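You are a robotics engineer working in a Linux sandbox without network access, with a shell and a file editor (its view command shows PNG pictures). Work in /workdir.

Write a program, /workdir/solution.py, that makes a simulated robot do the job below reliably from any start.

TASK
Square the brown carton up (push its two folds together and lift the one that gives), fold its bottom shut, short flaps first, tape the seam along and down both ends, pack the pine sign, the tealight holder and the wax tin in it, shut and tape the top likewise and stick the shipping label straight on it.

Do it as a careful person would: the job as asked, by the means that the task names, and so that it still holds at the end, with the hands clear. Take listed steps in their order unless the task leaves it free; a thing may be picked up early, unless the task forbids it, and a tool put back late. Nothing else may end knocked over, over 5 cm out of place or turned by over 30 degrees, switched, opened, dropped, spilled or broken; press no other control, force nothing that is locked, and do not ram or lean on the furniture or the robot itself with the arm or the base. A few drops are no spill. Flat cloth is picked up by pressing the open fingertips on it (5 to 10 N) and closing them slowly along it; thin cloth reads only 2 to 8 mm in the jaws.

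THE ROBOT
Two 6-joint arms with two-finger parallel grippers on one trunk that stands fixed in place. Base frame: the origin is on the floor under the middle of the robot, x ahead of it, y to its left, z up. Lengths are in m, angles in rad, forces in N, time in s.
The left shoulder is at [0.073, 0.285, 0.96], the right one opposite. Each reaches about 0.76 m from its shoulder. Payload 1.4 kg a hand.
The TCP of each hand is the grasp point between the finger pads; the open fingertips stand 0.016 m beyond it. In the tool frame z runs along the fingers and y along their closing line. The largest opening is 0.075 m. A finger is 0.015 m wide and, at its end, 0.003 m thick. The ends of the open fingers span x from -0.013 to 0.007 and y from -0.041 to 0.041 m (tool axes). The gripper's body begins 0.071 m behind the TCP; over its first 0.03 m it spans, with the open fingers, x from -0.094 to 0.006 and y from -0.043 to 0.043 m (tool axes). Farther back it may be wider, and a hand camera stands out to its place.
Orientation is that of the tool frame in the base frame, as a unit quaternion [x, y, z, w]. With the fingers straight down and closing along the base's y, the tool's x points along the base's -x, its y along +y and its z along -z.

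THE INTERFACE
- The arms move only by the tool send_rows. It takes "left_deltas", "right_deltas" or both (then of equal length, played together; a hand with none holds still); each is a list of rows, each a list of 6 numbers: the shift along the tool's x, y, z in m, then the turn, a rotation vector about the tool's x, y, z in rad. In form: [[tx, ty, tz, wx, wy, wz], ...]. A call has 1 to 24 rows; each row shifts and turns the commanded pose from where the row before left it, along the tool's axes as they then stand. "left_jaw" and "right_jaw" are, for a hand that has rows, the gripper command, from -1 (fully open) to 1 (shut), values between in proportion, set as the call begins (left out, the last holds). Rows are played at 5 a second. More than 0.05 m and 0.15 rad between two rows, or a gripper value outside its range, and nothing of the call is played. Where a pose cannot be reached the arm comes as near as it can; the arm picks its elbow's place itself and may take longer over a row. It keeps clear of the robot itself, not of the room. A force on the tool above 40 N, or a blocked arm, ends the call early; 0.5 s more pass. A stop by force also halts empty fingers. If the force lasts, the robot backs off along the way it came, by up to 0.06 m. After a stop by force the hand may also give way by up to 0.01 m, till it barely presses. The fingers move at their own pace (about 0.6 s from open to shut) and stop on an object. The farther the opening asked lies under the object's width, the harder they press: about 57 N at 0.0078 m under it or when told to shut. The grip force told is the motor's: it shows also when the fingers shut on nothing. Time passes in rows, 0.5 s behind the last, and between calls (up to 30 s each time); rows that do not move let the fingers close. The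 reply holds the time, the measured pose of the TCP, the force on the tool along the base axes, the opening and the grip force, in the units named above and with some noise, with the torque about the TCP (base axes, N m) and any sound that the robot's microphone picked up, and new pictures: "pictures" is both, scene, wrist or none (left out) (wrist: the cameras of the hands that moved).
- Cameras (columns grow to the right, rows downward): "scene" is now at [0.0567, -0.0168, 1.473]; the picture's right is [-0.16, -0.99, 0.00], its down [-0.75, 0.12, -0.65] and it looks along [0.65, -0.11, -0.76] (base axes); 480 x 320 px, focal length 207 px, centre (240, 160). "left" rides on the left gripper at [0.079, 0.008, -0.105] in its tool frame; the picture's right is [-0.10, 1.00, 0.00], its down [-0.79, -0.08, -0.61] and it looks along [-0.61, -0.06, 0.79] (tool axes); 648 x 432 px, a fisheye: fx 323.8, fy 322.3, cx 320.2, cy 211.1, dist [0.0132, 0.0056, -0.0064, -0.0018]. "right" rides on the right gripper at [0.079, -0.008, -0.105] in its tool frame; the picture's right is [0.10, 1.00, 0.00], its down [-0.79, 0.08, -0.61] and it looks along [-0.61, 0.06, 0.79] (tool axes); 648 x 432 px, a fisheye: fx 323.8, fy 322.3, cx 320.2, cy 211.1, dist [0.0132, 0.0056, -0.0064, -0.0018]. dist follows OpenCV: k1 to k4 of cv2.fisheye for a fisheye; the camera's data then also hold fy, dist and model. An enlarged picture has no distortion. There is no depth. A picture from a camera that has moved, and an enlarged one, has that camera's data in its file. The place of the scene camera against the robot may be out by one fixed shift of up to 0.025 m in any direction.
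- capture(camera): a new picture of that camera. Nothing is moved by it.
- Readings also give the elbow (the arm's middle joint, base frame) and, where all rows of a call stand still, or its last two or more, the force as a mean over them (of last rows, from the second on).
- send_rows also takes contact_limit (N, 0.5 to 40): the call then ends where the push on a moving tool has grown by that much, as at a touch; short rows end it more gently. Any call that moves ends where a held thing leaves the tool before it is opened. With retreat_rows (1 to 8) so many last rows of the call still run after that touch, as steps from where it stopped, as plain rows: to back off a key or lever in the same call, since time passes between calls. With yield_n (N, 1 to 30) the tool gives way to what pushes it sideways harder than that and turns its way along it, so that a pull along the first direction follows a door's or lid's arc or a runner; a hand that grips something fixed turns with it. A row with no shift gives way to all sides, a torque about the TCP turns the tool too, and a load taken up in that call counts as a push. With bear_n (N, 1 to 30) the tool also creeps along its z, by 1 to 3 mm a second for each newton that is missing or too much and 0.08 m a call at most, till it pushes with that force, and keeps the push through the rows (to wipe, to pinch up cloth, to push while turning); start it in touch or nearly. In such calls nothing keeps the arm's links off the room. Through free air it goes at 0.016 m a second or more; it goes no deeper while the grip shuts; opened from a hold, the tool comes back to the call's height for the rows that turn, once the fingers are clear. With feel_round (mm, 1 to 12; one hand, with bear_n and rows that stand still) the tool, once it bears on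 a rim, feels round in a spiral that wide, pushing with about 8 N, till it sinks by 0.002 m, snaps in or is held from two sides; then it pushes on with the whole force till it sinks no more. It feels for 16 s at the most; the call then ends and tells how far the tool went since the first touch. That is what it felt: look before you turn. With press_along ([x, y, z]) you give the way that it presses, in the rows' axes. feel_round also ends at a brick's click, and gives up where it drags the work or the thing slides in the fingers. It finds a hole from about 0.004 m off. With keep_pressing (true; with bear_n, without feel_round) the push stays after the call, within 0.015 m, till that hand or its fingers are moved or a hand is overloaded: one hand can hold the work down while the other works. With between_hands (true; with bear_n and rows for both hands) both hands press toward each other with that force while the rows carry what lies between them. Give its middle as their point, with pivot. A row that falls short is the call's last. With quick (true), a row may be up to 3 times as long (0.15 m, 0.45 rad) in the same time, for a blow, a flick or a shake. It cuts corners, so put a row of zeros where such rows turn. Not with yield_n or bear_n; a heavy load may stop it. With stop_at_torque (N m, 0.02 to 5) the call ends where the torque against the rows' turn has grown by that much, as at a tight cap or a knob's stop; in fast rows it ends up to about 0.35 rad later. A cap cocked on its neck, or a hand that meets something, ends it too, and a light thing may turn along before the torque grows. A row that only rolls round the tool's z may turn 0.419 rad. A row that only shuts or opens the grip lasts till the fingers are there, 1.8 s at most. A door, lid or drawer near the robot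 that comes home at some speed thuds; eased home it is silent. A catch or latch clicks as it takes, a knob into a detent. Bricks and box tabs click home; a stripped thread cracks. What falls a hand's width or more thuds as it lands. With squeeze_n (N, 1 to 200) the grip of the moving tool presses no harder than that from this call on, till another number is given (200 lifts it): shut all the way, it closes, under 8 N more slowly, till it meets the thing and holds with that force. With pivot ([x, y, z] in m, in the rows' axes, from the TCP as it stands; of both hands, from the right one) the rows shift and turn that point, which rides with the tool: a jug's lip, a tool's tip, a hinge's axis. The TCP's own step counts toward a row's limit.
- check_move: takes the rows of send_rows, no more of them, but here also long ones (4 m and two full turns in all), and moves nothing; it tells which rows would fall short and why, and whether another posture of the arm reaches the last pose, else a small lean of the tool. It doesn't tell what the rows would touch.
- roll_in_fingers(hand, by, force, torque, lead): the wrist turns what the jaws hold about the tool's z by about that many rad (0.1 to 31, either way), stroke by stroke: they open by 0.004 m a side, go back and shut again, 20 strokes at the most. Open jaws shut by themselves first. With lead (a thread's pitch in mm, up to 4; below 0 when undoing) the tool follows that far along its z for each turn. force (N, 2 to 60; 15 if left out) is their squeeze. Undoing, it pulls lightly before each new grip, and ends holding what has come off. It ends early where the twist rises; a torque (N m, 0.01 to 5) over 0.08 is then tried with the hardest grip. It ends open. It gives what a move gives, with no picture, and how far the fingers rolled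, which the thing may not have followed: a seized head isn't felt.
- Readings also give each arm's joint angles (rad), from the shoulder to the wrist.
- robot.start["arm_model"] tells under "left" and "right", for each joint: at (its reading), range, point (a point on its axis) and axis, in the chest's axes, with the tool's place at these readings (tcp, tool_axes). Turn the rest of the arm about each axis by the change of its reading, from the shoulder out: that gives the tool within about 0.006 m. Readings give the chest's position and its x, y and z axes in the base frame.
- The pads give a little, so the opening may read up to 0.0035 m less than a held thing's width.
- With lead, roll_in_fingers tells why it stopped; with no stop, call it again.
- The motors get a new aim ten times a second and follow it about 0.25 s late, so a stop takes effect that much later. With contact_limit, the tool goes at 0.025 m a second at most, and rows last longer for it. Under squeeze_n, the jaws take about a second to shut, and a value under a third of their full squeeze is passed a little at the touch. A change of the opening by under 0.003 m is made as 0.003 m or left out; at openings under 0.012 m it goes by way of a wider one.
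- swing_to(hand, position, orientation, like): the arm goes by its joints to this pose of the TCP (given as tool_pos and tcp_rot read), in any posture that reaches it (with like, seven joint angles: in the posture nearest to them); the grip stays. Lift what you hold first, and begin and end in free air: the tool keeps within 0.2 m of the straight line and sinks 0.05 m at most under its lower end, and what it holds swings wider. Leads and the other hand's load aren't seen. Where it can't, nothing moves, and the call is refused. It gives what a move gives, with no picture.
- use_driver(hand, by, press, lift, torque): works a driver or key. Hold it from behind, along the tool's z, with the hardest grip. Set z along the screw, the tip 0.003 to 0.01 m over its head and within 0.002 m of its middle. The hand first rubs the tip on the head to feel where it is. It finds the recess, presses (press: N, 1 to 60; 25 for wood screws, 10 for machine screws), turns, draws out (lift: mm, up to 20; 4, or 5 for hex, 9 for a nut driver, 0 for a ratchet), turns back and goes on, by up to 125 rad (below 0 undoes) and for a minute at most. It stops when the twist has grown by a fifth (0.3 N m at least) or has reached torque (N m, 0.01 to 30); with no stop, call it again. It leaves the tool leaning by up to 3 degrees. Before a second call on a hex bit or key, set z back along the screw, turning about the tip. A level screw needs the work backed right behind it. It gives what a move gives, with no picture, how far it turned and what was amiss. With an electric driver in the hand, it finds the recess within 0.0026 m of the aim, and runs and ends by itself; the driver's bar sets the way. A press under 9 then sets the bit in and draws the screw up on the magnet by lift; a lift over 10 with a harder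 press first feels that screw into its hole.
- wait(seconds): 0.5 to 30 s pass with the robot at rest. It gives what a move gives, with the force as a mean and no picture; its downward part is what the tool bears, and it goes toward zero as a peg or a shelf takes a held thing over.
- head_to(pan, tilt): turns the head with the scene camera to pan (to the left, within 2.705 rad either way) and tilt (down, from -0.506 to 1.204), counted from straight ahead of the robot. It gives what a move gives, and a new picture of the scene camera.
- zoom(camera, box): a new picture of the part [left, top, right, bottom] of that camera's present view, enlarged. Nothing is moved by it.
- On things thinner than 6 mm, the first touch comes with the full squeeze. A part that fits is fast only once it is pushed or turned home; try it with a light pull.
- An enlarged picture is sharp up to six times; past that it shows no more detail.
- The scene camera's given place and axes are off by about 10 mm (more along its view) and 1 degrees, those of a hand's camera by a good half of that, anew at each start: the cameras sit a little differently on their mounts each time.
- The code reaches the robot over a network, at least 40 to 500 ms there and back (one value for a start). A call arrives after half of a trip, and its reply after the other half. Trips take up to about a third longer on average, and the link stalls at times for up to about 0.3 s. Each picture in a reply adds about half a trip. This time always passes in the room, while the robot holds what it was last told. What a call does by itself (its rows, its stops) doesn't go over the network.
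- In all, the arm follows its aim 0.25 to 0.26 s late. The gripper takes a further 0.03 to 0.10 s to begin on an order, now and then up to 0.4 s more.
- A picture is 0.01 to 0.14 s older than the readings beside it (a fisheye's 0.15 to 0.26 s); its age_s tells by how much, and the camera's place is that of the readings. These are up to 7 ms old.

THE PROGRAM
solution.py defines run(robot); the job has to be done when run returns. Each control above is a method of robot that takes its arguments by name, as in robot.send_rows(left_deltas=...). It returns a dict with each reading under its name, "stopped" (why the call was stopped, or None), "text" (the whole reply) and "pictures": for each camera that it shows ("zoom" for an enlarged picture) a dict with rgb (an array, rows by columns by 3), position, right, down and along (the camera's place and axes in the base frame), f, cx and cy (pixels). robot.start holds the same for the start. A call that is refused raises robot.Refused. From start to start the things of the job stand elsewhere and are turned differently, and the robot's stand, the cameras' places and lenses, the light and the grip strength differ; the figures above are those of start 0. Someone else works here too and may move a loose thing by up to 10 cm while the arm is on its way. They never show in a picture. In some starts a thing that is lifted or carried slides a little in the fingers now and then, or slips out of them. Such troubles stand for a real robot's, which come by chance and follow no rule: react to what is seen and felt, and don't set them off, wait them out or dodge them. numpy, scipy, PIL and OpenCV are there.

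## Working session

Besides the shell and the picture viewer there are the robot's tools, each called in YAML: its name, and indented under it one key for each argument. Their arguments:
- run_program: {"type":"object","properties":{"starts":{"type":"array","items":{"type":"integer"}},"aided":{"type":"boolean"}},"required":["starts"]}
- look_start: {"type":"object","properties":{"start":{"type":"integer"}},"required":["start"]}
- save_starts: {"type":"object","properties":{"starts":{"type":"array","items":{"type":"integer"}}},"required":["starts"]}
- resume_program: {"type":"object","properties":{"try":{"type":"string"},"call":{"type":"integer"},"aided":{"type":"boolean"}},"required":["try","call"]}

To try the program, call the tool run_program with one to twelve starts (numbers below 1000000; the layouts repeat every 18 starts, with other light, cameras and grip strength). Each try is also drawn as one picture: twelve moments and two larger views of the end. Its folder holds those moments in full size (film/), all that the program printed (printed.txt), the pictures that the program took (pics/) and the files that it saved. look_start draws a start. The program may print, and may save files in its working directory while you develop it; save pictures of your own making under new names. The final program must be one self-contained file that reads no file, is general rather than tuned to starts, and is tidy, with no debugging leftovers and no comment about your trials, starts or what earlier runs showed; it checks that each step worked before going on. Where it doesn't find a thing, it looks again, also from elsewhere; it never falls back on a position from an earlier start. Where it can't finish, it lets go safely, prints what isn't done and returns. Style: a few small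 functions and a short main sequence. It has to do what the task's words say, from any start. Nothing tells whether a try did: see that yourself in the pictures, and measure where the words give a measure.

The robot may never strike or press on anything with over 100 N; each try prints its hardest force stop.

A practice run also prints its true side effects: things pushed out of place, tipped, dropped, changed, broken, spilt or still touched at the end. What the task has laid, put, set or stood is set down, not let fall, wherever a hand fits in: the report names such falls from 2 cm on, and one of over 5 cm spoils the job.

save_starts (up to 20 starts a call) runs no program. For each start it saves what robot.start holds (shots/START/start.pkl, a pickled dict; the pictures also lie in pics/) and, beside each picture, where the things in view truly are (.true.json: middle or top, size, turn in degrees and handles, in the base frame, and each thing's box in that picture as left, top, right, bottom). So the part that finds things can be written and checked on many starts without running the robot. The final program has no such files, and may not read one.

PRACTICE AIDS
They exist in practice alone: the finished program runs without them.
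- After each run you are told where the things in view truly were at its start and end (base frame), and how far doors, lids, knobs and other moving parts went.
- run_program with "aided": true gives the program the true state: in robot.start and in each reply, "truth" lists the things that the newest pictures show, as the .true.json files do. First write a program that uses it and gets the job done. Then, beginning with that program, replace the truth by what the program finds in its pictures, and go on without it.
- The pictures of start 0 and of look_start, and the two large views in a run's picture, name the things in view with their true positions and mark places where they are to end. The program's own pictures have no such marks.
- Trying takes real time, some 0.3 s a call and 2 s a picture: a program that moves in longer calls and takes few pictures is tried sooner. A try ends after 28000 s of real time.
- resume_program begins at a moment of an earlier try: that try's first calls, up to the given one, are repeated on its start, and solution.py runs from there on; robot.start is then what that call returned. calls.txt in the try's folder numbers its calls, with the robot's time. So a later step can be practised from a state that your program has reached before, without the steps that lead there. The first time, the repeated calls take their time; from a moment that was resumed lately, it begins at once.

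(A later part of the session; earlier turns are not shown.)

```bash
cd /workdir && cat src/g_flaps.py src/h_tape.py src/i_pack.py
```

```text
# ---------------------------------------------------------------- the flaps

TAPING_YAW = -27


def on_flap(box, flap, angle, reach, out=0.0):
    """A point on a flap's outer face with the flap folded in by angle, the way to its free edge, and its normal."""
    side = 1 if flap in (NEAR, RIGHT_END) else -1
    if flap in (NEAR, FAR):
        inward, hinge = side * box.across, LONG_HINGE * UP - side * HALF_WIDTH * box.across
    else:
        inward, hinge = side * yawed(box.skew - 90) @ box.along, SHORT_HINGE * UP - side * HALF_LENGTH * box.along
    edgeward, normal = cos(angle) * UP + sin(angle) * inward, sin(angle) * UP - cos(angle) * inward
    return box.middle + hinge - CARD / 2 * inward + reach * edgeward + (0.002 + out) * normal, edgeward, normal


def ease_short_flaps(arms, eyes, foot, bends):
    """Pinch both short flaps, bring the carton to a place by them, square, and bend their stiff creases outward:
    pushed in unbent, they would fold the carton flat again."""
    def pinch(hand, box, angle, height=0.0):
        point, edgeward, normal = on_flap(box, LEFT_END if hand == 'left' else RIGHT_END, angle, 0.047, -0.002)
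        across = SIDE[hand] * np.cross(normal, edgeward)
        return Pose(point + height * edgeward, frame(sin(ahead) * across - cos(ahead) * edgeward, -across))

    def hands(box, angle=None, height=0.0):
        return {hand: pinch(hand, box, box.flaps[flap] if angle is None else angle, height) for hand, flap in (('left', LEFT_END), ('right', RIGHT_END))}

    ahead = np.interp(max(eyes.carton().foot[0], foot[0]), [0.33, 0.45], [18, 35])
    box = approach(arms, eyes.carton, lambda box: hands(box, None, 0.055), opening=0.05)
    arms.reach(**hands(box))
    arms.grip(left=0, right=0)
    expect(all(0.0005 < arms.gap(hand) < 0.008 for hand in SIDE), 'a short flap is not between the fingers')
    way = [box._replace(foot=box.foot + k * (foot - box.foot), yaw=(1 - k) * box.yaw, skew=box.skew + k * (90 - box.skew)) for k in (0.33, 0.67, 1)]
    arms.move(step=0.012, **in_step(*map(hands, way)))
    arms.move(step=0.006, rest=2, **in_step(*(hands(way[-1], angle, -0.004) for angle in np.linspace(0, bends[0], 5))))
    arms.move(step=0.008, rest=1, **in_step(*(hands(way[-1], angle) for angle in np.linspace(*bends, 5))))
    arms.grip(left=0.03, right=0.03)
    arms.move(step=0.015, **hands(way[-1], bends[1], 0.06))
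    eyes.foresee(foot=foot, yaw=0, skew=90, flaps=(*box.flaps[:2], min(bends[1], 0), min(bends[1], 0)))


def fold_short_flaps(arms, eyes):
    """Bend both short flaps right down into the carton, so that they stay down when let go.
    At first the fingers are spread, which keeps the end walls square."""
    def finger(hand, box, angle, force=0.0, out=0.0):
        point, _, normal = on_flap(box, LEFT_END if hand == 'left' else RIGHT_END, angle, np.interp(angle, [90, 150], [0.055, 0.045]), out)
        tilt = np.interp(angle, [0, 25, 45, 90, 135, 150, 180], [22, 28, 36, 50, 58, 64, 89])
        return touching(point, normal, leaning(hand, box._replace(yaw=box.yaw + box.skew - 90), tilt, 90), force)

    def hands(box, *how):
        return {hand: finger(hand, box, *how) for hand in SIDE}

    for _ in range(3):
        box = eyes.carton()
        if min(box.flaps[LEFT_END], box.flaps[RIGHT_END]) > 88:
            return
        start = min(box.flaps[LEFT_END], box.flaps[RIGHT_END], 45)
        box = approach(arms, eyes.carton, lambda box: hands(box, start, 0, 0.025), opening=0.06)
        arms.move(step=0.008, rest=1, **in_step(hands(box, start, 0, -0.002), hands(box, start, 1.5)))
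        box = box._replace(yaw=box.yaw + (box.skew - 90) / 2, skew=90)
        arms.move(step=0.005, rest=1, **hands(box, start, 2))
        for hand in SIDE:
            arms.trim(hand, box.across)
        arms.move(step=0.006, **in_step(*(hands(box, a, 4) for a in np.linspace(start + 5, 60, 5))))
        arms.move(step=0.01, opening=0, **in_step(*(hands(box, a, 3) for a in range(75, 151, 15))))
        for hand in SIDE:
            arms.move(step=0.01, rest=2, **{hand: [finger(hand, box, a, 4) for a in (165, 178)]})
            arms.move(step=0.012, **{hand: [finger(hand, box, a, 3) for a in (165, 150)]})
        arms.move(step=0.015, **in_step(*(hands(box, a) for a in (135, 120, 105, 90, 75)), hands(box, 45, 0, 0.035)))
        eyes.foresee(yaw=box.yaw, skew=90, flaps=(0, 0, 97, 97))
    raise Trouble('the short flaps do not stay down')


def on_seam(hand, box, along, across, force=0.0, height=0.0, toward=90):
    point = box.top + along * box.along + across * box.across + height * UP
    return Pose(point, leaning(hand, box, 45, toward), -force * UP, np.array([0.003, 0, 0.016]))


def tow(arms, eyes, yaw):
    """Pinch the standing carton's far flap and slide the carton to its site by it. Gives the hand's pose by the flap's angle."""
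    def pinch(box, angle, force=ZERO, lift=0.0):
        point = on_flap(box, FAR, angle, 0.058 + lift, -0.002)[0] - 0.045 * box.along
        return Pose(point, turn(box.along, -angle) @ leaning('right', box, tilt, 90), force, ZERO)

    tilt = np.interp(max(eyes.box.foot[0], eyes.site[0]), [0.37, 0.45], [42, 28])
    held = box = approach(arms, eyes.carton, lambda box: dict(right=pinch(box, box.flaps[FAR], lift=0.045)), opening=0.05)
    arms.reach(right=pinch(box, box.flaps[FAR]))
    arms.grip(right=0)
    expect(0.0005 < arms.gap('right') < 0.008, 'the far flap is not between the fingers')
    for _ in range(4):
        held = held._replace(foot=held.foot + eyes.site - box.foot, yaw=held.yaw + yaw - box.yaw)
        arms.move(step=0.012, rest=1, right=pinch(held, held.flaps[FAR], -2 * UP))
        box = eyes.carton(foot=eyes.site, yaw=yaw)
        if norm(box.foot - eyes.site) < 0.012 and abs(box.yaw - yaw) < 3:
            return functools.partial(pinch, held)
    raise Trouble('the carton does not follow the hand')


def fold_long_flaps(arms, eyes):
    """Fold the near flap while the right hand steadies the carton by the far one, then that; the right hand keeps both shut."""
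    def finger(hand, box, angle, force=0.0, out=0.0, reach=0.062, height=0.0):
        point, _, normal = on_flap(box, NEAR if hand == 'left' else FAR, angle, reach, out + 0.004 * cos(angle) ** 2)
        along, toward = (np.interp(angle, [30, 75], [0, 0.02]), 45 + angle / 4) if hand == 'left' else (-0.04, 85)
        return Pose(point + along * box.along + height * UP, leaning(hand, box, 42, toward), -force * normal, np.array([0, 0, 0.016]))

    def fold(hand, flap, stages):
        for angle, force in stages:
            steady = dict(right=pinch(25, -4 * UP - force * cos(angle) * box.across)) if hand == 'left' else {}
            arms.move(step=0.008, rest=1, **{hand: finger(hand, box, angle, force)}, **steady)
            arms.trim(hand, on_flap(box, flap, angle, 0)[1])

    pinch = tow(arms, eyes, TAPING_YAW)
    arms.travel(left=finger('left', eyes.box, 0, 0, 0.025, height=0.04), opening=0)
    arms.move(step=0.008, right=[pinch(angle, -5 * UP) for angle in (15, 30, 45)])
    arms.move(step=0.008, rest=1, left=finger('left', eyes.box, 0, 0, 0.02), right=pinch(25, -4 * UP))
    box = eyes.carton(flaps=(eyes.box.flaps[NEAR], 25, 90, 90))
    arms.move(step=0.008, rest=1, left=finger('left', box, 0))
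    arms.trim('left', UP, box.along)
    fold('left', NEAR, ((15, 5), (30, 8), (45, 7), (60, 6), (75, 5), (90, 8)))
    arms.move(step=0.01, right=[pinch(55, -2 * UP), pinch(40)])
    arms.move(rest=2, opening=0.045, right=pinch(30))
    arms.move(step=0.015, right=pinch(25, lift=0.05))
    box = eyes.carton(flaps=(90, 25, 90, 90))
    arms.move(step=0.012, opening=0, right=[finger('right', box, 25, 0, *how) for how in ((0.02, 0.105), (0.02, 0.08), (0.012,))])
    fold('right', FAR, ((45, 4), (60, 5), (75, 6), (90, 8)))
    arms.move(step=0.008, rest=1, left=on_seam('left', box, 0.025, -0.018, 10, toward=68), right=on_seam('right', box, -0.04, 0.012, 10))
    for along, force, opening in ((-0.05, 10, 0), (-0.062, 12, 0.046), (-0.075, 15, 0.046)):
        arms.trim('right', box.across, box.along)
        arms.move(step=0.006, rest=1, opening=opening, right=on_seam('right', box, along, 0.012 * (opening == 0), force))
    arms.withdraw('left', by=0.08)
    expect(min(eyes.carton(flaps=SHUT).flaps[:2]) > 80, 'the long flaps are not shut')


# ---------------------------------------------------------------- the tape gun

CARRY_HOLD = handle_hold(1, 75, 0.215)
WORK_HOLD = handle_hold(-1, 75, 0.195)


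def pick_gun(arms, eyes, hold):
    arms.arm['left'].take()
    gun = approach(arms, eyes.gun, lambda gun: dict(left=hold.pose(gun).back(0.07)), opening=0.06)
    arms.move(step=0.015, rest=1, left=hold.pose(gun))
    arms.grip(left=0)
    expect(0.012 < arms.gap('left') < 0.035, 'the handle is not between the fingers')
    arms.arm['left'].take(*hold.load())
    arms.things.pop('gun')
    arms.move(step=0.012, left=hold.pose(gun).moved(0.03 * UP))
    return gun


def put_gun(arms, eyes, hold, gun):
    arms.travel(left=hold.pose(gun).moved(0.03 * UP))
    arms.move(step=0.006, rest=1, left=hold.pose(gun).moved(-0.004 * UP))
    arms.arm['left'].take()
    arms.move(left=hold.pose(gun))
    arms.grip(left=0.06)
    arms.move(step=0.02, left=hold.pose(gun).back(0.08))
    eyes.foresee_gun(gun)


def gun_stand(arms):
    """Where the gun waits between jobs: across the free end of its board, so that both holds reach it."""
    board, feeder = arms.things['black board'], arms.things['feeder']

    def lying(yaw, ahead, aside):
        return lying_gun([*(board.middle + board.axes @ [ahead, aside, 0])[:2], yaw])

    def room(*place):
        gun = lying(*place)
        poses = [hold.pose(gun).back(by) for hold in (CARRY_HOLD, WORK_HOLD) for by in (0, 0.08)]
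        body = gun.roller + GUN_BALLS[:, :3] @ gun.axes.T
        return min(0.022, arms.room(['gun', 'black board'], 0.06, left=poses), (feeder.gap(body) - GUN_BALLS[:, 3]).min() - 0.004)

    return lying(*best(room, (-80, -90, -70, -100), (-0.085, -0.065, -0.045), (0.09, 0.065, 0.04, 0.01)))


def roller_at(box, hold, along, height, lean, push=0.0, press=0.0):
    """The gun upright in the seam's plane, its handle leaning toward the left end."""
    nose, way = -cos(lean) * UP - sin(lean) * box.along, cos(lean) * box.along - sin(lean) * UP
    gun = Gun(box.top + along * box.along + height * UP, np.column_stack([nose, -way, np.cross(way, nose)]))
    return hold.pose(gun, push * box.along - press * UP)


def sight_gun(arms, eyes, hold):
    """Measure how the gun really sits in the hand."""
    tcp, axes = arms.reading('left')
    gun = eyes.held_gun(hold.gun(tcp, axes))
    hold = Hold(axes.T @ (gun.roller - tcp), axes.T @ gun.axes)
    arms.arm['left'].take(*hold.load())
    return hold


def tack(arms, box, hold):
    """A short strip across the middle of the seam keeps the flaps shut while the right hand makes way."""
    arms.move(step=0.012, rest=2, left=roller_at(box, hold, 0, 0.028, 25))
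    arms.trim('left')
    arms.move(step=0.005, rest=1, left=[roller_at(box, hold, 0, 0.008, 25), roller_at(box, hold, 0, ROLLER, 25, 0, 6)])
    arms.move(step=0.01, rest=1, left=roller_at(box, hold, 0.06, ROLLER, 25, 0, 6))
    arms.move(step=0.012, left=[roller_at(box, hold, s, z, 25) for s, z in ((0.06, ROLLER), (0.06, 0.08), (0.08, 0.12))])


def steady(box, force=0.0, height=0.0, across=0.055):
    """The right fingertips on the shut flaps, the hand leaning out of the gun's way."""
    outward = box.axes @ [sin(40), -cos(40), 0]
    axes = frame(-sin(55) * outward - cos(55) * UP, UP)
    return Pose(box.top - 0.04 * box.along + across * box.across + height * UP, axes, -force * UP, np.array([-0.011, 0, 0.015]))


def run_strip(arms, eyes, hold):
    """One strip up the right end, along the seam and down the left end, cut off on the blade.
    Tells whether the tape was heard to unroll on both ends."""
    box, end, tail = eyes.box, HALF_LENGTH + CARD + ROLLER, 0.055

    def roll(*places, step=0.006, rest=1, trim=()):
        arms.heard.clear()
        arms.move(step=step, rest=rest, left=[roller_at(box, hold, *place) for place in places])
        arms.trim('left', box.across, *trim)
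        return arms.heard.copy()

    def take_hold(push):
        roll((-end - 0.012, -tail + 0.003, 6), (-end - 0.002, -tail + 0.004, 6), trim=[UP])
        roll((-end, -tail + 0.005, 6, push), rest=2)
        if 'rip' in roll((-end, -0.022, 6, 5)):
            return True
        roll((-end - 0.012, -0.025, 6))

    roll((-end - 0.025, 0.05, 8), (-end - 0.025, -tail + 0.003, 6), step=0.025, trim=(UP, box.along))
    expect(any(take_hold(push) for push in (6, 7.5, 9)), 'the tape does not take hold')
    early = roll((-end, -0.002, 7, 5), trim=[UP])
    early |= roll((-end, 0.004, 8, 3), (-end + 0.002, ROLLER, 10, 1), trim=[UP])
    early |= roll((-end + 0.012, ROLLER + 0.003, 14), (-end + 0.024, ROLLER + 0.002, 18), trim=[box.along])
    arms.arm['left'].bias = arms.arm['left'].bias * [1, 1, 0]
    for along, lean in ((-0.085, 20), (-0.03, 31), (0.03, 42), (0.085, 50)):
        early |= roll((along, ROLLER, lean, 0, 7), step=0.01, trim=[box.along])
    arms.move(step=0.012, right=[steady(box), steady(box, 0, 0.035), steady(box, 0, 0.035, 0.003)])
    box = eyes.carton()
    arms.reach(right=steady(box, 0, 0.015, 0.003))
    arms.move(step=0.008, right=[steady(box, 0, 0, 0.003), steady(box, 14, 0, 0.003)])
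    early |= roll((end - 0.02, ROLLER, 54, 0, 5), (end - 0.012, ROLLER, 58), trim=[box.along])
    early |= roll((end - 0.002, ROLLER / 2, 61), (end, -0.008, 63), (end, -0.02, 63), trim=[UP])
    early |= roll((end, -0.022, 63, -5), (end, -0.037, 63, -6), trim=[UP])
    late = roll((end, -tail, 63, -6), trim=[UP])
    down_the_end = 'rip' in late and arms.lag('left')[2] > -0.02
    roll((end, -tail, 28, -4), step=0.008)
    roll((0.16, -0.03, 25), (0.17, 0.06, 20), step=0.012)
    return down_the_end and 'snap' not in early


def tape_seam(arms, eyes, stand):
    pick_gun(arms, eyes, WORK_HOLD)
    arms.move(left=arms.aim('left').moved(0.08 * UP))
    box = eyes.carton()
    arms.travel(left=roller_at(box, WORK_HOLD, 0.03, 0.05, 25))
    hold = sight_gun(arms, eyes, WORK_HOLD)
    tack(arms, box, hold)
    arms.withdraw('right')
    box = eyes.carton()
    expect(min(box.flaps[:2]) > 80, 'the tack does not hold')
    arms.travel(right=steady(box, 0, 0.03), opening=0)
    arms.move(step=0.008, rest=1, right=[steady(box), steady(box, 14)])
    arms.move(rest=2, left=roller_at(box, hold, -0.06, 0.05, 15))
    hold = sight_gun(arms, eyes, hold)
    print(run_strip(arms, eyes, hold))
    arms.withdraw('right')
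    put_gun(arms, eyes, hold, stand)
    eyes.foresee(flaps=SHUT, taped=True)


# ---------------------------------------------------------------- packing

Stowage = namedtuple('Stowage', 'grip spins across tilt level')
STOWAGE = {'pine sign': Stowage(0.005, (0, 180), 0.032, 16, 0.008),
           'tealight holder': Stowage(0.02, (0, 90, 180, 270), -0.03, -15, 0.006),
           'wax tin': Stowage(0.009, range(0, 360, 15), 0.032, 14, 0.027)}


def packing_place(arms, eyes):
    """As near to the right shoulder as the goods' board allows."""
    def at(y):
        return Carton(on_table([eyes.site[0], y]), 0, UPRIGHT)

    return at(*best(lambda y: min(board_gaps(arms, at(y))[1], 0.03) - 0.2 * abs(y + 0.08), np.arange(-0.08, 0.04, 0.01))).foot


def pick_good(arms, eyes, name):
    """Take it by its sides, from above."""
    def grasp(good, spin, ahead, aside):
        axes = good.axes @ yawed(spin) @ turn(LEFT, -ahead) @ turn(AHEAD, aside) @ down()
        return Pose(good.middle + (STOWAGE[name].grip + 0.03 * sin(abs(aside)) - good.half[2]) * UP, axes)

    def merit(good, spin, ahead, aside):
        pose = grasp(good, spin, ahead, aside)
        tips = pose.point + np.outer([-0.04, 0.04], pose.axes[:, 1])
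        beside = min([0.015] + [arms.things[other].gap(tips).min() for other in GOODS if other in arms.things and other != name])
        return min(0.01, joints('right', [pose, pose.back(0.06)])[1].min() / 6) + beside / 3 - 0.0002 * abs(ahead) - 0.0001 * abs(aside)

    def best_grasp(good):
        return grasp(good, *best(lambda *style: merit(good, *style), STOWAGE[name].spins, (0, -7, 7, -14, 14), (0, -7, 7, -14, 14, -21, 21)))

    arms.arm['right'].take()
    good = approach(arms, lambda: eyes.good(name), lambda good: dict(right=best_grasp(good).back(0.06)), opening=0.075)
    pose, (length, width, height) = best_grasp(good), GOODS[name]
    arms.move(step=0.01, rest=1, right=pose)
    expect(arms.lag('right')[2] > -0.009, f'the fingers have come down on the {name}')
    arms.grip(right=0)
    expect(abs(arms.gap('right') - width) < 0.007, f'the {name} is not between the fingers')
    arms.arm['right'].take([(x, 0, 0.006, 0.028) for x in np.linspace(-0.5, 0.5, 3) * (length - width)], 0.6)
    arms.things.pop(name)
    arms.move(step=0.015, right=pose.back(0.05))


def stow_good(arms, eyes, name):
    """Lower it through the carton's middle, where alone the hand has room, and lean the hand to set it down at one side."""
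    def inside(box, k, height, aside=0):
        lowest = plan.level + plan.grip + 0.026 * sin(abs(k * plan.tilt))
        axes = box.axes @ turn(AHEAD, aside) @ turn(LEFT, -k * plan.tilt) @ down(90)
        return Pose(box.foot + k * plan.across * box.across + (lowest + height) * UP, axes)

    def above_carton(box):
        return inside(box, 0, 0.205 - plan.level, *best(lambda aside: min(0.15, joints('right', [inside(box, 0, 0.2, aside)])[1][0]), (0, 4, 8, 12)))

    plan, width = STOWAGE[name], GOODS[name][1]
    box = approach(arms, eyes.carton, lambda box: dict(right=above_carton(box)))
    arms.move(step=0.012, rest=1, right=inside(box, 0, 0.125 - plan.level))
    arms.trim('right', AHEAD, LEFT)
    arms.move(step=0.01, rest=1, right=[inside(box, 0.2, 0.07 - plan.level), inside(box, 1, 0.012)])
    arms.trim('right', AHEAD, LEFT)
    arms.move(step=0.005, rest=2, right=inside(box, 1, -0.006))
    expect(arms.lag('right')[2] > -0.022 and abs(arms.gap('right') - width) < 0.007, f'the {name} does not get to the bottom')
    arms.arm['right'].take()
    arms.grip(right=width + 0.009)
    arms.move(step=0.012, right=[inside(box, 1, 0).back(0.035), inside(box, 0.2, 0.09 - plan.level), inside(box, 0, 0.125 - plan.level), above_carton(box)])
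```

```bash
cd /workdir && cat dev/aid.py dev/m1.py dev/m3.py dev/o.py dev/b.sh dev/e30.py; ls; ls tries 2>/dev/null | tail -3
```

```text
# ======== development only: truth-backed eyes, logging ========
import pickle, os
np.set_printoptions(precision=3, suppress=True, linewidth=160)
def carton_fit(th):
    def model(x):
        K=Rot.from_rotvec(x[3:6]).as_matrix(); H,L,W=K.T; a=x[6]; d=-np.cos(a)*L+np.sin(a)*W; n=np.sin(a)*L+np.cos(a)*W; o=x[:3]
        side={'front':(o-0.075*d-0.00175*W,L,0.051),'back':(o+0.075*d+0.00175*W,-L,0.051),'left':(o+0.105*L+0.00175*n,d,0.047),'right':(o-0.105*L-0.00175*n,-d,0.047)}
        r=[]
        for k,(p,ax,h) in side.items():
            t=th.get('brown carton %s wall'%k)
            if t: r+=[*(p-t['centre']),*(0.1*(H+t['axis'])),0.1*(a-np.radians(180-t['now'] if k=='back' else t['now']))]
            for e,sg in (('bottom',1),('top',-1)):
                t=th.get('brown carton %s %s flap'%(k,e))
                if t: r+=[*(p-sg*h*H-t['pivot']),*(0.1*(sg*ax-t['axis']))]
        return r+[1e-5*(a-np.pi/2)]*7
    top=None
    for b in (0,1.57,-1.57,3.0):
        s=least_squares(model,[0.4,0,0.82,0,b,0,1.4])
        if top is None or s.cost<top.cost: top=s
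        if top.cost<2e-5: break
    x=top.x
    return x[:3],Rot.from_rotvec(x[3:6]).as_matrix(),np.degrees(x[6])
def true_carton(th,old):
    o,K,a=carton_fit(th); yaw=yaw_of(K[:,1])-90; H=yawed(yaw).T@K[:,0]
    pitch=np.degrees(np.arctan2(-H[2],H[0])); turns=int(round(pitch/90))%4
    foot=on_table(o+(0.075*cos(a)*K[:,1] if turns==0 else 0))
    names={1:('front bottom','back bottom','left bottom','right bottom'),3:('back top','front top','left top','right top')}.get(turns)
    flaps=tuple(th.get('brown carton %s flap'%n,{'now':old.flaps[i]})['now'] for i,n in enumerate(names)) if names else (0,0,0,0)
    box=Carton(foot,yaw,turns,a,flaps)
    return box,(wrap(pitch,90),np.degrees(np.arcsin(K[2,1])),o[2]-box.middle[2])
def true_gun(t,G0):
    c=np.array(t['centre']); d=np.array(t['handles'][0])-c
    def f(w):
        G=Rot.from_rotvec(w).as_matrix()@G0; n=G[:,0]
        return [*((G@[-0.0935,-0.017,0]-d)/0.0005),(np.degrees(np.arccos(np.clip(G[2,2],-1,1)))-t['tilt'])/0.3,*(0.02*w),wrap(yaw_of(n)-t['yaw'])/0.5]
    G=yawed(t['yaw']) if t['tilt']<3 else Rot.from_rotvec(least_squares(f,np.zeros(3)).x).as_matrix()@G0
    return Gun(c+G@[0.1415,-0.0505,0],G)
def true_block(t):
    lo,hi=t['foot_top_z']; return Block(np.array([*t['centre'][:2],(lo+hi)/2]),yawed(t['yaw']),np.array([*t['size'][:2],hi-lo])/2)
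LAST={}
def overlay(v,name,*shapes):
    im=(v.picture['rgb']*(0.65+0.35*v.open)[...,None]).astype(np.uint8)
    for s in shapes:
        for u in v.project(Sketch(s,v.eye,0.005).points): cv2.circle(im,tuple(int(k) for k in np.round(u)),0,(0,255,255),-1)
    cv2.putText(im,'%d %s'%(CALLS[0],name),(4,14),0,0.5,(255,255,0),1); cv2.imwrite('o_%04d.jpg'%CALLS[0],im[...,::-1])
def show_box(b): return '%d (%.3f %.3f) y%.0f a%.0f%s'%(b.turns,*b.foot[:2],b.yaw,b.skew,np.round(b.flaps).astype(int) if b.turns%2 else '')
class DevEyes(Eyes):
    said=None
    def look(s,*a,**k):
        s.view=v=Eyes.look(s,*a,**k); import sys; pic=dict(v.picture); pic['rgb']=cv2.imencode('.png',pic['rgb'])[1]
        with open('data.pkl','ab') as f:
            pickle.dump(dict(tag=sys._getframe(1).f_code.co_name,call=CALLS[0],pic=pic,truth=LAST.get('truth'),mount=s.mount.copy(),box=s.box and tuple(s.box),hidden=s.hidden(k.get('with_load',True)),
                whole=None if s.whole.picture is getattr(s,'kept',None) else s.whole.picture,pose={h:s.arms.reading(h) for h in SIDE},things={k:tuple(t) for k,t in s.things.items()}),f)
        s.kept=s.whole.picture; return v
    def th(s): return {t['name']:t for t in LAST.get('truth') or []}
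    def shows_carton(s,view,box):
        ok=Eyes.shows_carton(s,view,box); q=view.quality(solid(box.faces()),'card'); overlay(view,show_box(box)+' q%.2f %.2f %.2f'%q,solid(box.faces())); text='BOX '+show_box(box); th=s.th()
        if sum('wall' in n or 'flap' in n for n in th)>=4:
            t,off=true_carton(th,box); e=1000*(box.foot-t.foot)[:2]
            if t.turns!=box.turns or np.abs(e).max()>6 or abs(t.yaw-box.yaw)>2.5 or abs(t.skew-box.skew)>2.5 or np.abs(np.subtract(t.flaps,box.flaps)).max()>6: text+=' TRUE '+show_box(t)
            if max(abs(off[0]),abs(off[1]))>2.5: text+=' OFF %.0f %.0f'%off[:2]
        else: text+=' ?'
        if not ok or q[1]<0.13: text+=' Q %.2f %.2f %.2f'%q
        if not ok or s.said is None or s.said.turns!=box.turns or norm(s.said.foot-box.foot)>0.004 or np.abs(carton_numbers(s.said)-carton_numbers(box)).max()>2.5 or 'TRUE' in text: log(s.arms,text)
        s.said=box; return ok
    def fingertip_offset(s):
        o=Eyes.fingertip_offset(s); overlay(s.view,'tips'); log(s.arms,'tips %s'%np.round(1000*o[:2])); return o
    def gun(s):
        try: g=Eyes.gun(s)
        except Trouble: overlay(s.view,'no gun'); raise
        overlay(s.view,'gun q%.2f %.2f %.2f'%s.view.quality(gun_shape(g),'red'),gun_shape(g)); t=s.th().get('red tape gun')
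        if t and norm(g.roller-true_gun(t,g.axes).roller)>0.007: log(s.arms,'gun err %s tilt %s'%(np.round(1000*(g.roller-true_gun(t,g.axes).roller)),t['tilt']))
        return g
    def held_gun(s,guess):
        try: g=Eyes.held_gun(s,guess)
        except Trouble: overlay(s.view,'no held gun',gun_shape(guess)); raise
        overlay(s.view,'held q%.2f %.2f %.2f'%s.view.quality(gun_shape(g),'red'),gun_shape(g)); t=s.th().get('red tape gun')
        log(s.arms,'held gun off %s %s true %s'%(np.round(1000*(g.roller-guess.roller)),np.degrees(Rot.from_matrix(g.axes@guess.axes.T).as_rotvec()).round(),np.round(1000*(true_gun(t,g.axes).roller-guess.roller)) if t else '?'))
        return g
def log(arms,text): print('%4.0f #%d %s'%(arms.reply['time'],CALLS[0],text))
CALLS=[0]
class Counted:
    def __init__(s,r): s._r=r; s.start=r.start; s.Refused=r.Refused
    def __getattr__(s,n):
        def call(**k):
            CALLS[0]+=1; r=getattr(s._r,n)(**k); LAST['truth']=r.get('truth')
            extra=[l for l in r.get('text','').split('\n') if l and not l.startswith(('time','left','right','chest','head','stops so far','stopped in','picture','zoom','truth'))]
            extra+=[l.replace('out of reach, approached as far as the arm can:','') for l in r.get('text','').split('\n') if 'out of reach' in l]
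            if extra and n=='send_rows': print('     #%d'%CALLS[0],' | '.join(extra)[:150])
            return r
        return call
def traced(name):
    f=globals()[name]
    def g(arms,*a,**k):
        log(arms,'> '+name); save(); return f(arms,*a,**k)
    g.__name__=name; globals()[name]=g
for n in 'lay_out loosen push_folds press_over slide stand_up lay_down ease_short_flaps fold_short_flaps fold_long_flaps tow pick_gun put_gun tape_seam tack run_strip pick_good stow_good'.split(): traced(n)
CROP=np.s_[80:293,160:480]; ONLY=None; TRACE=set(); SHOW='wrist'; FORCES=False; SPLIT=0; LOCAL=False
def fmt(v): return '('+' '.join('%d'%round(k) for k in v)+')'
_move=Arms.move
def move(s,*a,**k):
    import sys; fr=sys._getframe(1); name=fr.f_code.co_name
    n=min([len(k[h]) if isinstance(k[h],list) else 1 for h in SIDE if h in k])
    if name in TRACE and SPLIT and n>SPLIT:
        for i in range(0,n,SPLIT): traced_move(s,name,*a,**{**k,'rest':k.get('rest',0) if i+SPLIT>=n else 0,**{h:k[h][i:i+SPLIT] for h in SIDE if h in k}})
    else: traced_move(s,name,*a,**k)
def traced_move(s,name,*a,**k):
    _move(s,*a,**k)
    if name in TRACE:
        hands=[h for h in SIDE if h in k]; text=' '.join('%s%s%s'%(h[0].upper(),fmt(1000*s.lag(h)),'F'+fmt(s.reply[h+'_force']) if FORCES else '') for h in hands); th={}
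        for h in ([h for h in hands if ONLY in (None,h)] if SHOW=='wrist' else ['zoom'] if SHOW=='zoom' else []):
            if h=='zoom': v=EYE[0].look(np.mean([s.aim(h).point for h in hands],0),0.16); im=v.picture['rgb'].copy()
            else: r=s.robot.capture(camera=h); im=cv2.resize(r['pictures'][h]['rgb'][CROP],(480,320),interpolation=cv2.INTER_CUBIC); im=(255*(im/255)**0.7).astype(np.uint8)
            th.update({t['name']:t for t in LAST['truth'] or []})
            cv2.putText(im,'%d %s %s'%(CALLS[0],name,h),(4,14),0,0.5,(255,255,0),1); cv2.imwrite('o_%04d.jpg'%CALLS[0],im[...,::-1])
        if sum('wall' in n or 'flap' in n for n in th)>=2:
            t,off=true_carton(th,EYE[0].box); text+=' T '+show_box(t)+(' OFF %.0f %.0f %.3f'%off if max(abs(off[0]),abs(off[1]),500*abs(off[2]))>2.5 else '')
            if LOCAL:
                o,K,_=carton_fit(th); text+=' in '+' '.join(fmt(1000*K.T@(s.where(h)-o))+fmt(100*K.T@s.reading(h)[1][:,2]) for h in hands)
            elif t.turns==0: text+=''.join(' %s%.0f'%(''.join(w[0] for w in n.split()[2:4]),v['now']) for n,v in th.items() if 'flap' in n and abs(v['now'])>1)
        if 'red tape gun' in th and len(s.arm['left'].held):
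            b=EYE[0].box; g0=MORE.get('hold',WORK_HOLD).gun(*s.reading('left')); g=true_gun(th['red tape gun'],g0.axes)
            text+=' G%s rot%s apart %.0f'%(fmt(1000*(g.roller-b.top)@b.axes),fmt(np.degrees(Rot.from_matrix(g.axes@g0.axes.T).as_rotvec())@b.axes),1000*apart(s.body('left'),s.body('right')))
        log(s,' .%s %s'%(name[:5],text))
Arms.move=move; EYE=[]
_route=Arms.route
def route(s,hand,goal,other,ignore):
    q=_route(s,hand,goal,other,ignore); b=s.arm[hand].balls(q); g=np.minimum(s.clearance(b,ignore),apart(b,other))
    if g.min()<min(0.012,g[0]-0.004,g[-1]-0.004): print('     #%d ROUTE'%CALLS[0],hand,np.round(1000*g[::2]).astype(int))
    return q
Arms.route=route
_row=Arm.row
def row(s,aim):
    q,m=joints(s.name,[aim])
    if m[0]<-0.03 and CALLS[0]!=getattr(s,'warned',None): s.warned=CALLS[0]; print('     #%d REACH'%CALLS[0],s.name,aim.point,q[0].round(1),m.round(2))
    return _row(s,aim)
Arm.row=row

def save(name=None):
    e=EYE[0]; a=e.arms
    st=dict(e={k:(tuple(v) if isinstance(v,tuple) else v) for k,v in e.__dict__.items() if k in('mount','box','site','table_edge','lying_gun','may_have_turns')},whole=e.whole.picture,
        things={k:tuple(t) for k,t in a.things.items()},arm={h:{k:(tuple(v) if k=='aim' else v) for k,v in a.arm[h].__dict__.items()} for h in SIDE},calls=CALLS[0],time=a.reply['time'],
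        more={k:tuple(v) for k,v in MORE.items()})
    pickle.dump(st,open('s_%d.pkl'%CALLS[0],'wb'))
    if name: log(a,'saved '+name)
MORE={}
def restore(run):
    import glob; p=np.array(EYE[0].arms.reading('left')[0])
    st=min((pickle.load(open(f,'rb')) for f in glob.glob('/workdir/runs/%s_*/s_*.pkl'%run)),key=lambda st:abs(st.get('time',0)-EYE[0].arms.reply['time'])+norm(st['arm']['left']['aim'][0]-p)); e=EYE[0]; a=e.arms; e.__dict__.update(st['e']); e.box=Carton(*e.box); e.lying_gun=Gun(*e.lying_gun); e.whole=View(st['whole'],e.mount)
    a.things.update({k:Block(*t) for k,t in st['things'].items()}); CALLS[0]=st['calls']; MORE.update({k:Gun(*v) for k,v in st['more'].items()})
    if abs(st['time']-a.reply['time'])>0.6: print('RESTORE MISMATCH',st['time'],a.reply['time'])
    for h in SIDE: a.arm[h].__dict__.update(st['arm'][h]); a.arm[h].aim=Pose(*a.arm[h].aim)
def run(robot):
    import traceback
    robot=Counted(robot); arms=Arms(robot)
    EYE.append(EYES(robot,arms))
    try: main(arms,EYE[0])
    except Trouble as e: log(arms,'TROUBLE %s'%e)
    except Exception: print(traceback.format_exc()[-700:])
    robot.head_to(pan=2.5,tilt=-0.4)
EYES=DevEyes

def peek(arms,hand,eye,target,name='peek'):
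    """wrist camera at eye looking at target"""
    c=np.array([0.079,0,-0.105]); v=unit(np.array([-0.61,0,0.79])); C=frame(v,np.array([0.79,0,0.61])); best_=None
    for spin in range(0,360,20):
        R=frame(target-eye,UP+0.01*AHEAD)@yawed(spin)@C.T; p=Pose(eye,R,ZERO,c); r=arms.room(opening=0,**{hand:[p]})
        if best_ is None or r>best_[0]: best_=r,p
    if best_[0]<0: print('peek no room',best_[0]); return
    arms.travel(opening=0,**{hand:best_[1]}); im=arms.robot.capture(camera=hand)['pictures'][hand]['rgb']; im=cv2.resize(im[56:376,84:564],(480,320)); im=(255*(im/255)**0.7).astype(np.uint8)
    cv2.putText(im,'%d %s %s'%(CALLS[0],name,hand),(4,14),0,0.5,(255,255,0),1); cv2.imwrite('o_%04d.jpg'%CALLS[0],im[...,::-1])
def ends(arms,eyes):
    b=eyes.box
    for h in SIDE: peek(arms,h,b.top+SIDE[h]*0.27*b.along+0.12*UP-0.05*b.across,b.top+SIDE[h]*0.105*b.along-0.03*UP)
    arms.park()
TRACE={'loosen'}; SHOW='zoom'; FORCES=False
def main(arms,eyes):
    arms.park(); eyes.survey(); eyes.site=choose_site(arms,eyes.box); MORE['home']=eyes.gun(); MORE['stand']=stand=gun_stand(arms)
    print('site',eyes.site[:2],'stand',stand.roller[:2],round(yaw_of(stand.axes[:,0])),'edge %.3f'%eyes.table_edge,'flat',flat_place(arms,eyes,eyes.box).foot[:2])
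    pick_gun(arms,eyes,CARRY_HOLD); put_gun(arms,eyes,CARRY_HOLD,stand); arms.park('left'); eyes.gun(); save('a')
    square_up(arms,eyes); save('b')
    turn_to(arms,eyes,BOTTOM_UP); save('c')
TRACE={'roll'}; SHOW='zoom'; FORCES=False
def main(arms,eyes):
    restore('125'); hold=sight_gun(arms,eyes,WORK_HOLD)
    print(run_strip(arms,eyes,hold)); arms.withdraw('right'); put_gun(arms,eyes,hold,MORE['stand']); eyes.foresee(flaps=SHUT,taped=True); arms.park(); eyes.carton(); save('h'); ends(arms,eyes)
import sys,glob,cv2,numpy as np,os
# o.py run-prefix|last start lo hi [cols scale]
a=sys.argv[1:]; runs=sorted(glob.glob('/workdir/runs/*_start%s'%a[0]),key=lambda r:int(os.path.basename(r).split('_')[0])); r=runs[-1]
fs=[f for f in sorted(glob.glob(r+'/o_*.jpg')) if int(a[1])<=int(f[-8:-4])<=int(a[2])]; cols=int(a[3]) if len(a)>3 else 4; sc=float(a[4]) if len(a)>4 else 0.75
ims=[cv2.resize(cv2.imread(f),None,fx=sc,fy=sc,interpolation=cv2.INTER_AREA) for f in fs]; ims+=[ims[0]*0]*(-len(ims)%cols)
cv2.imwrite('/workdir/pics/a.png',np.vstack([np.hstack(ims[i:i+cols]) for i in range(0,len(ims),cols)])); print(r,len(fs))
cd /workdir; cat src/[a-c]*.py $(ls src/d_*.py 2>/dev/null) src/[e-y]*.py dev/aid.py dev/$1.py | sed 's/  # DEV /; /' > solution.py; python3 -m py_compile solution.py
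def run(robot):
    g=Rig(robot)
    g.travel(left=([0.22,0.5,1.0],rot(UP,50)@DOWN),right=([0.22,-0.5,1.0],rot(UP,-50)@DOWN))
    pic=robot.head_to(pan=0,tilt=1.0)['pictures']['scene']
    def look(tag,pt=None):
        r=zoom(robot,'scene',pic,g.end('left') if pt is None else pt,40)
        print(tag,g.end('left').round(3),g.last['left_finger_gap'],[(t['centre'],t['yaw'],t['tilt'],t['foot_top_z']) for t in r['truth'] if 'shipping' in t['name']])
    def hand(P,az,p):
        u=heading(az); z=np.cos(np.radians(p))*u-np.sin(np.radians(p))*UP
        return tip(P,frame(z,np.cross(u,UP)))
    P=np.array([0.460,0.407,0.831])
    p,R=hand(P,0,42)
    g.travel(left=(p-0.05*R[:,2]+0.02*UP,R),jaw=0.1); g.go(left=(p-0.03*R[:,2],R),rest=1); g.trim('left')
    g.go(left=(p,R),step=0.008,rest=2,pictures='wrist'); look('at')
    g.go(left=(p,R),jaw=1,rest=5,pictures='wrist'); look('shut')
    g.go(left=(p+[-0.02,0,0.04],R),step=0.008,rest=1); look('peel')
    g.go(left=(p+[-0.05,0,0.14],R),step=0.015,rest=1,pictures='wrist'); look('up')
    g.swing('right',*look_pose('right',np.array([0.27,-0.14,0.86]),np.array([0.43,0.0,0.78]),[0,0,-1]))
    z0=0.7505; F=np.array([0.43,-0.10,z0]); at=lambda a,p,L=0.1,z=0: hand(F+L*np.array([0,np.cos(np.radians(a)),np.sin(np.radians(a))])+z*UP,-90,p)
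    g.travel(left=at(50,35,z=0.08)); g.go(left=at(50,35,z=0.02),rest=1); g.trim('left'); look('over',F); robot.capture(camera='right')
    g.go(left=at(50,35,z=-0.002),step=0.006,rest=2); look('touch',F); robot.capture(camera='right')
    g.go(left=[at(35,35),at(20,35)],step=0.006,rest=2); look('20',F); robot.capture(camera='right')
    g.go(left=at(3,35),step=0.006,rest=2); look('3',F); robot.capture(camera='right')
    g.go(left=at(3,35),jaw=0.7,rest=3); look('open',F); robot.capture(camera='right')
    g.go(left=at(3,35,L=0.125,z=0.003),step=0.005,rest=2); look('out',F); robot.capture(camera='right')
    g.go(left=at(3,35,L=0.16,z=0.04),step=0.01,rest=2); look('away',F); robot.capture(camera='right')
__pycache__
dev
pics
runs
runs_old
shots
solution.py
src
start0
tab.py
```

```bash
cd /workdir && python3 dev/o.py 4 536 999 5 0.64 && cat runs/126_start4/printed.txt | tail -50 && ls runs | tail -5 && du -sh runs runs_old
```

```text
/workdir/runs/126_start4 12
 946 #516 held gun off [ -7. -20.   0.] [-6.  2.  0.] true [ -1. -11.  -3.]
 946 #516 > run_strip
 950 #518  .roll L(1 -2 -3) T 3 (0.439 -0.007) y-29 a90[91 91 95 98] G(1 -130 -52) rot(-1 -2 1) apart 45
 952 #520  .roll L(7 8 10) T 3 (0.439 -0.007) y-29 a90[91 91 95 97] G(-2 -120 -65) rot(-1 -2 0) apart 39
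     #521 heard: rip
 954 #522  .roll L(3 2 5) T 3 (0.443 -0.006) y-31 a90[91 91 94 97] G(-1 -117 -58) rot(-2 -2 1) apart 37
     #523 heard: snap, rip
 957 #524  .roll L(3 2 4) T 3 (0.443 -0.006) y-31 a90[90 91 94 97] G(1 -118 -30) rot(-2 -2 -3) apart 38
     #525 heard: rip
 959 #526  .roll L(3 2 5) T 3 (0.443 -0.006) y-31 a90[90 91 94 97] G(2 -118 -12) rot(-2 -2 -3) apart 37
 962 #528  .roll L(-8 -3 -1) T 3 (0.443 -0.006) y-31 a90[90 90 93 97] G(4 -101 9) rot(-1 -2 1) apart 31
 964 #530  .roll L(1 1 -4) T 3 (0.443 -0.006) y-31 a90[90 90 93 97] G(-1 -88 12) rot(-2 -2 0) apart 36
     #531 heard: rip
 966 #532  .roll L(2 9 1) T 3 (0.443 -0.006) y-31 a90[90 90 93 97] G(4 -84 9) rot(-2 -2 0) apart 34
     #533 heard: rip, rip
 969 #534  .roll L(-2 -6 1) T 3 (0.443 -0.006) y-31 a90[90 90 93 97] G(0 -12 9) rot(-2 -2 1) apart 27
     #535 heard: rip
 972 #536  .roll L(1 -1 1) T 3 (0.443 -0.006) y-31 a90[90 90 93 97] G(-2 39 10) rot(-3 -2 1) apart 59
     #537 heard: rip
 975 #538  .roll L(2 3 2) T 3 (0.443 -0.006) y-31 a90[90 90 93 97] G(-3 89 10) rot(-3 -2 1) apart 106
 979 #540 BOX 3 (0.446 -0.008) y-31 a90[76 69 85 87] TRUE 3 (0.443 -0.006) y-31 a90[90 90 93 97]
     #545 heard: rip
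 989 #546  .roll L(-10 -5 1) T 3 (0.457 -0.006) y-28 a90[90 90 93 97] OFF 10 0 0.010 G(3 127 9) rot(-3 -1 1) apart 130
 992 #548  .roll L(0 0 -2) T 3 (0.457 -0.006) y-28 a90[90 90 93 97] OFF 10 0 0.010 G(-1 129 -22) rot(-3 -1 1) apart 133
     #549 heard: rip
 994 #550  .roll L(7 5 -6) T 3 (0.457 -0.006) y-28 a90[90 90 92 97] OFF 10 0 0.010 G(-5 129 -37) rot(-2 -1 2) apart 128
     #551 heard: snap, rip
 996 #552  .roll L(7 4 2) T 3 (0.457 -0.006) y-28 a90[90 90 92 97] OFF 9 0 0.010 G(-5 129 -65) rot(-1 -1 2) apart 133
 999 #554  .roll L(-18 13 -17) T 3 (0.457 -0.005) y-28 a90[90 90 92 97] OFF 9 0 0.010 G(22 137 -38) rot(-2 -2 1) apart 106
     #555 heard: snap
1003 #556  .roll L(12 -6 10) T 3 (0.457 -0.006) y-28 a90[90 90 92 97] OFF 9 0 0.010 G(-15 184 50) rot(-2 -2 1) apart 158
True
1007 #557 > put_gun
1025 #565 BOX 3 (0.451 0.001) y-27 a90[90 90 90 90] ?
1025 #565 saved h
122_start4
123_start4
124_start4
125_start4
126_start4
1.7G	runs
4.0K	runs_old
```

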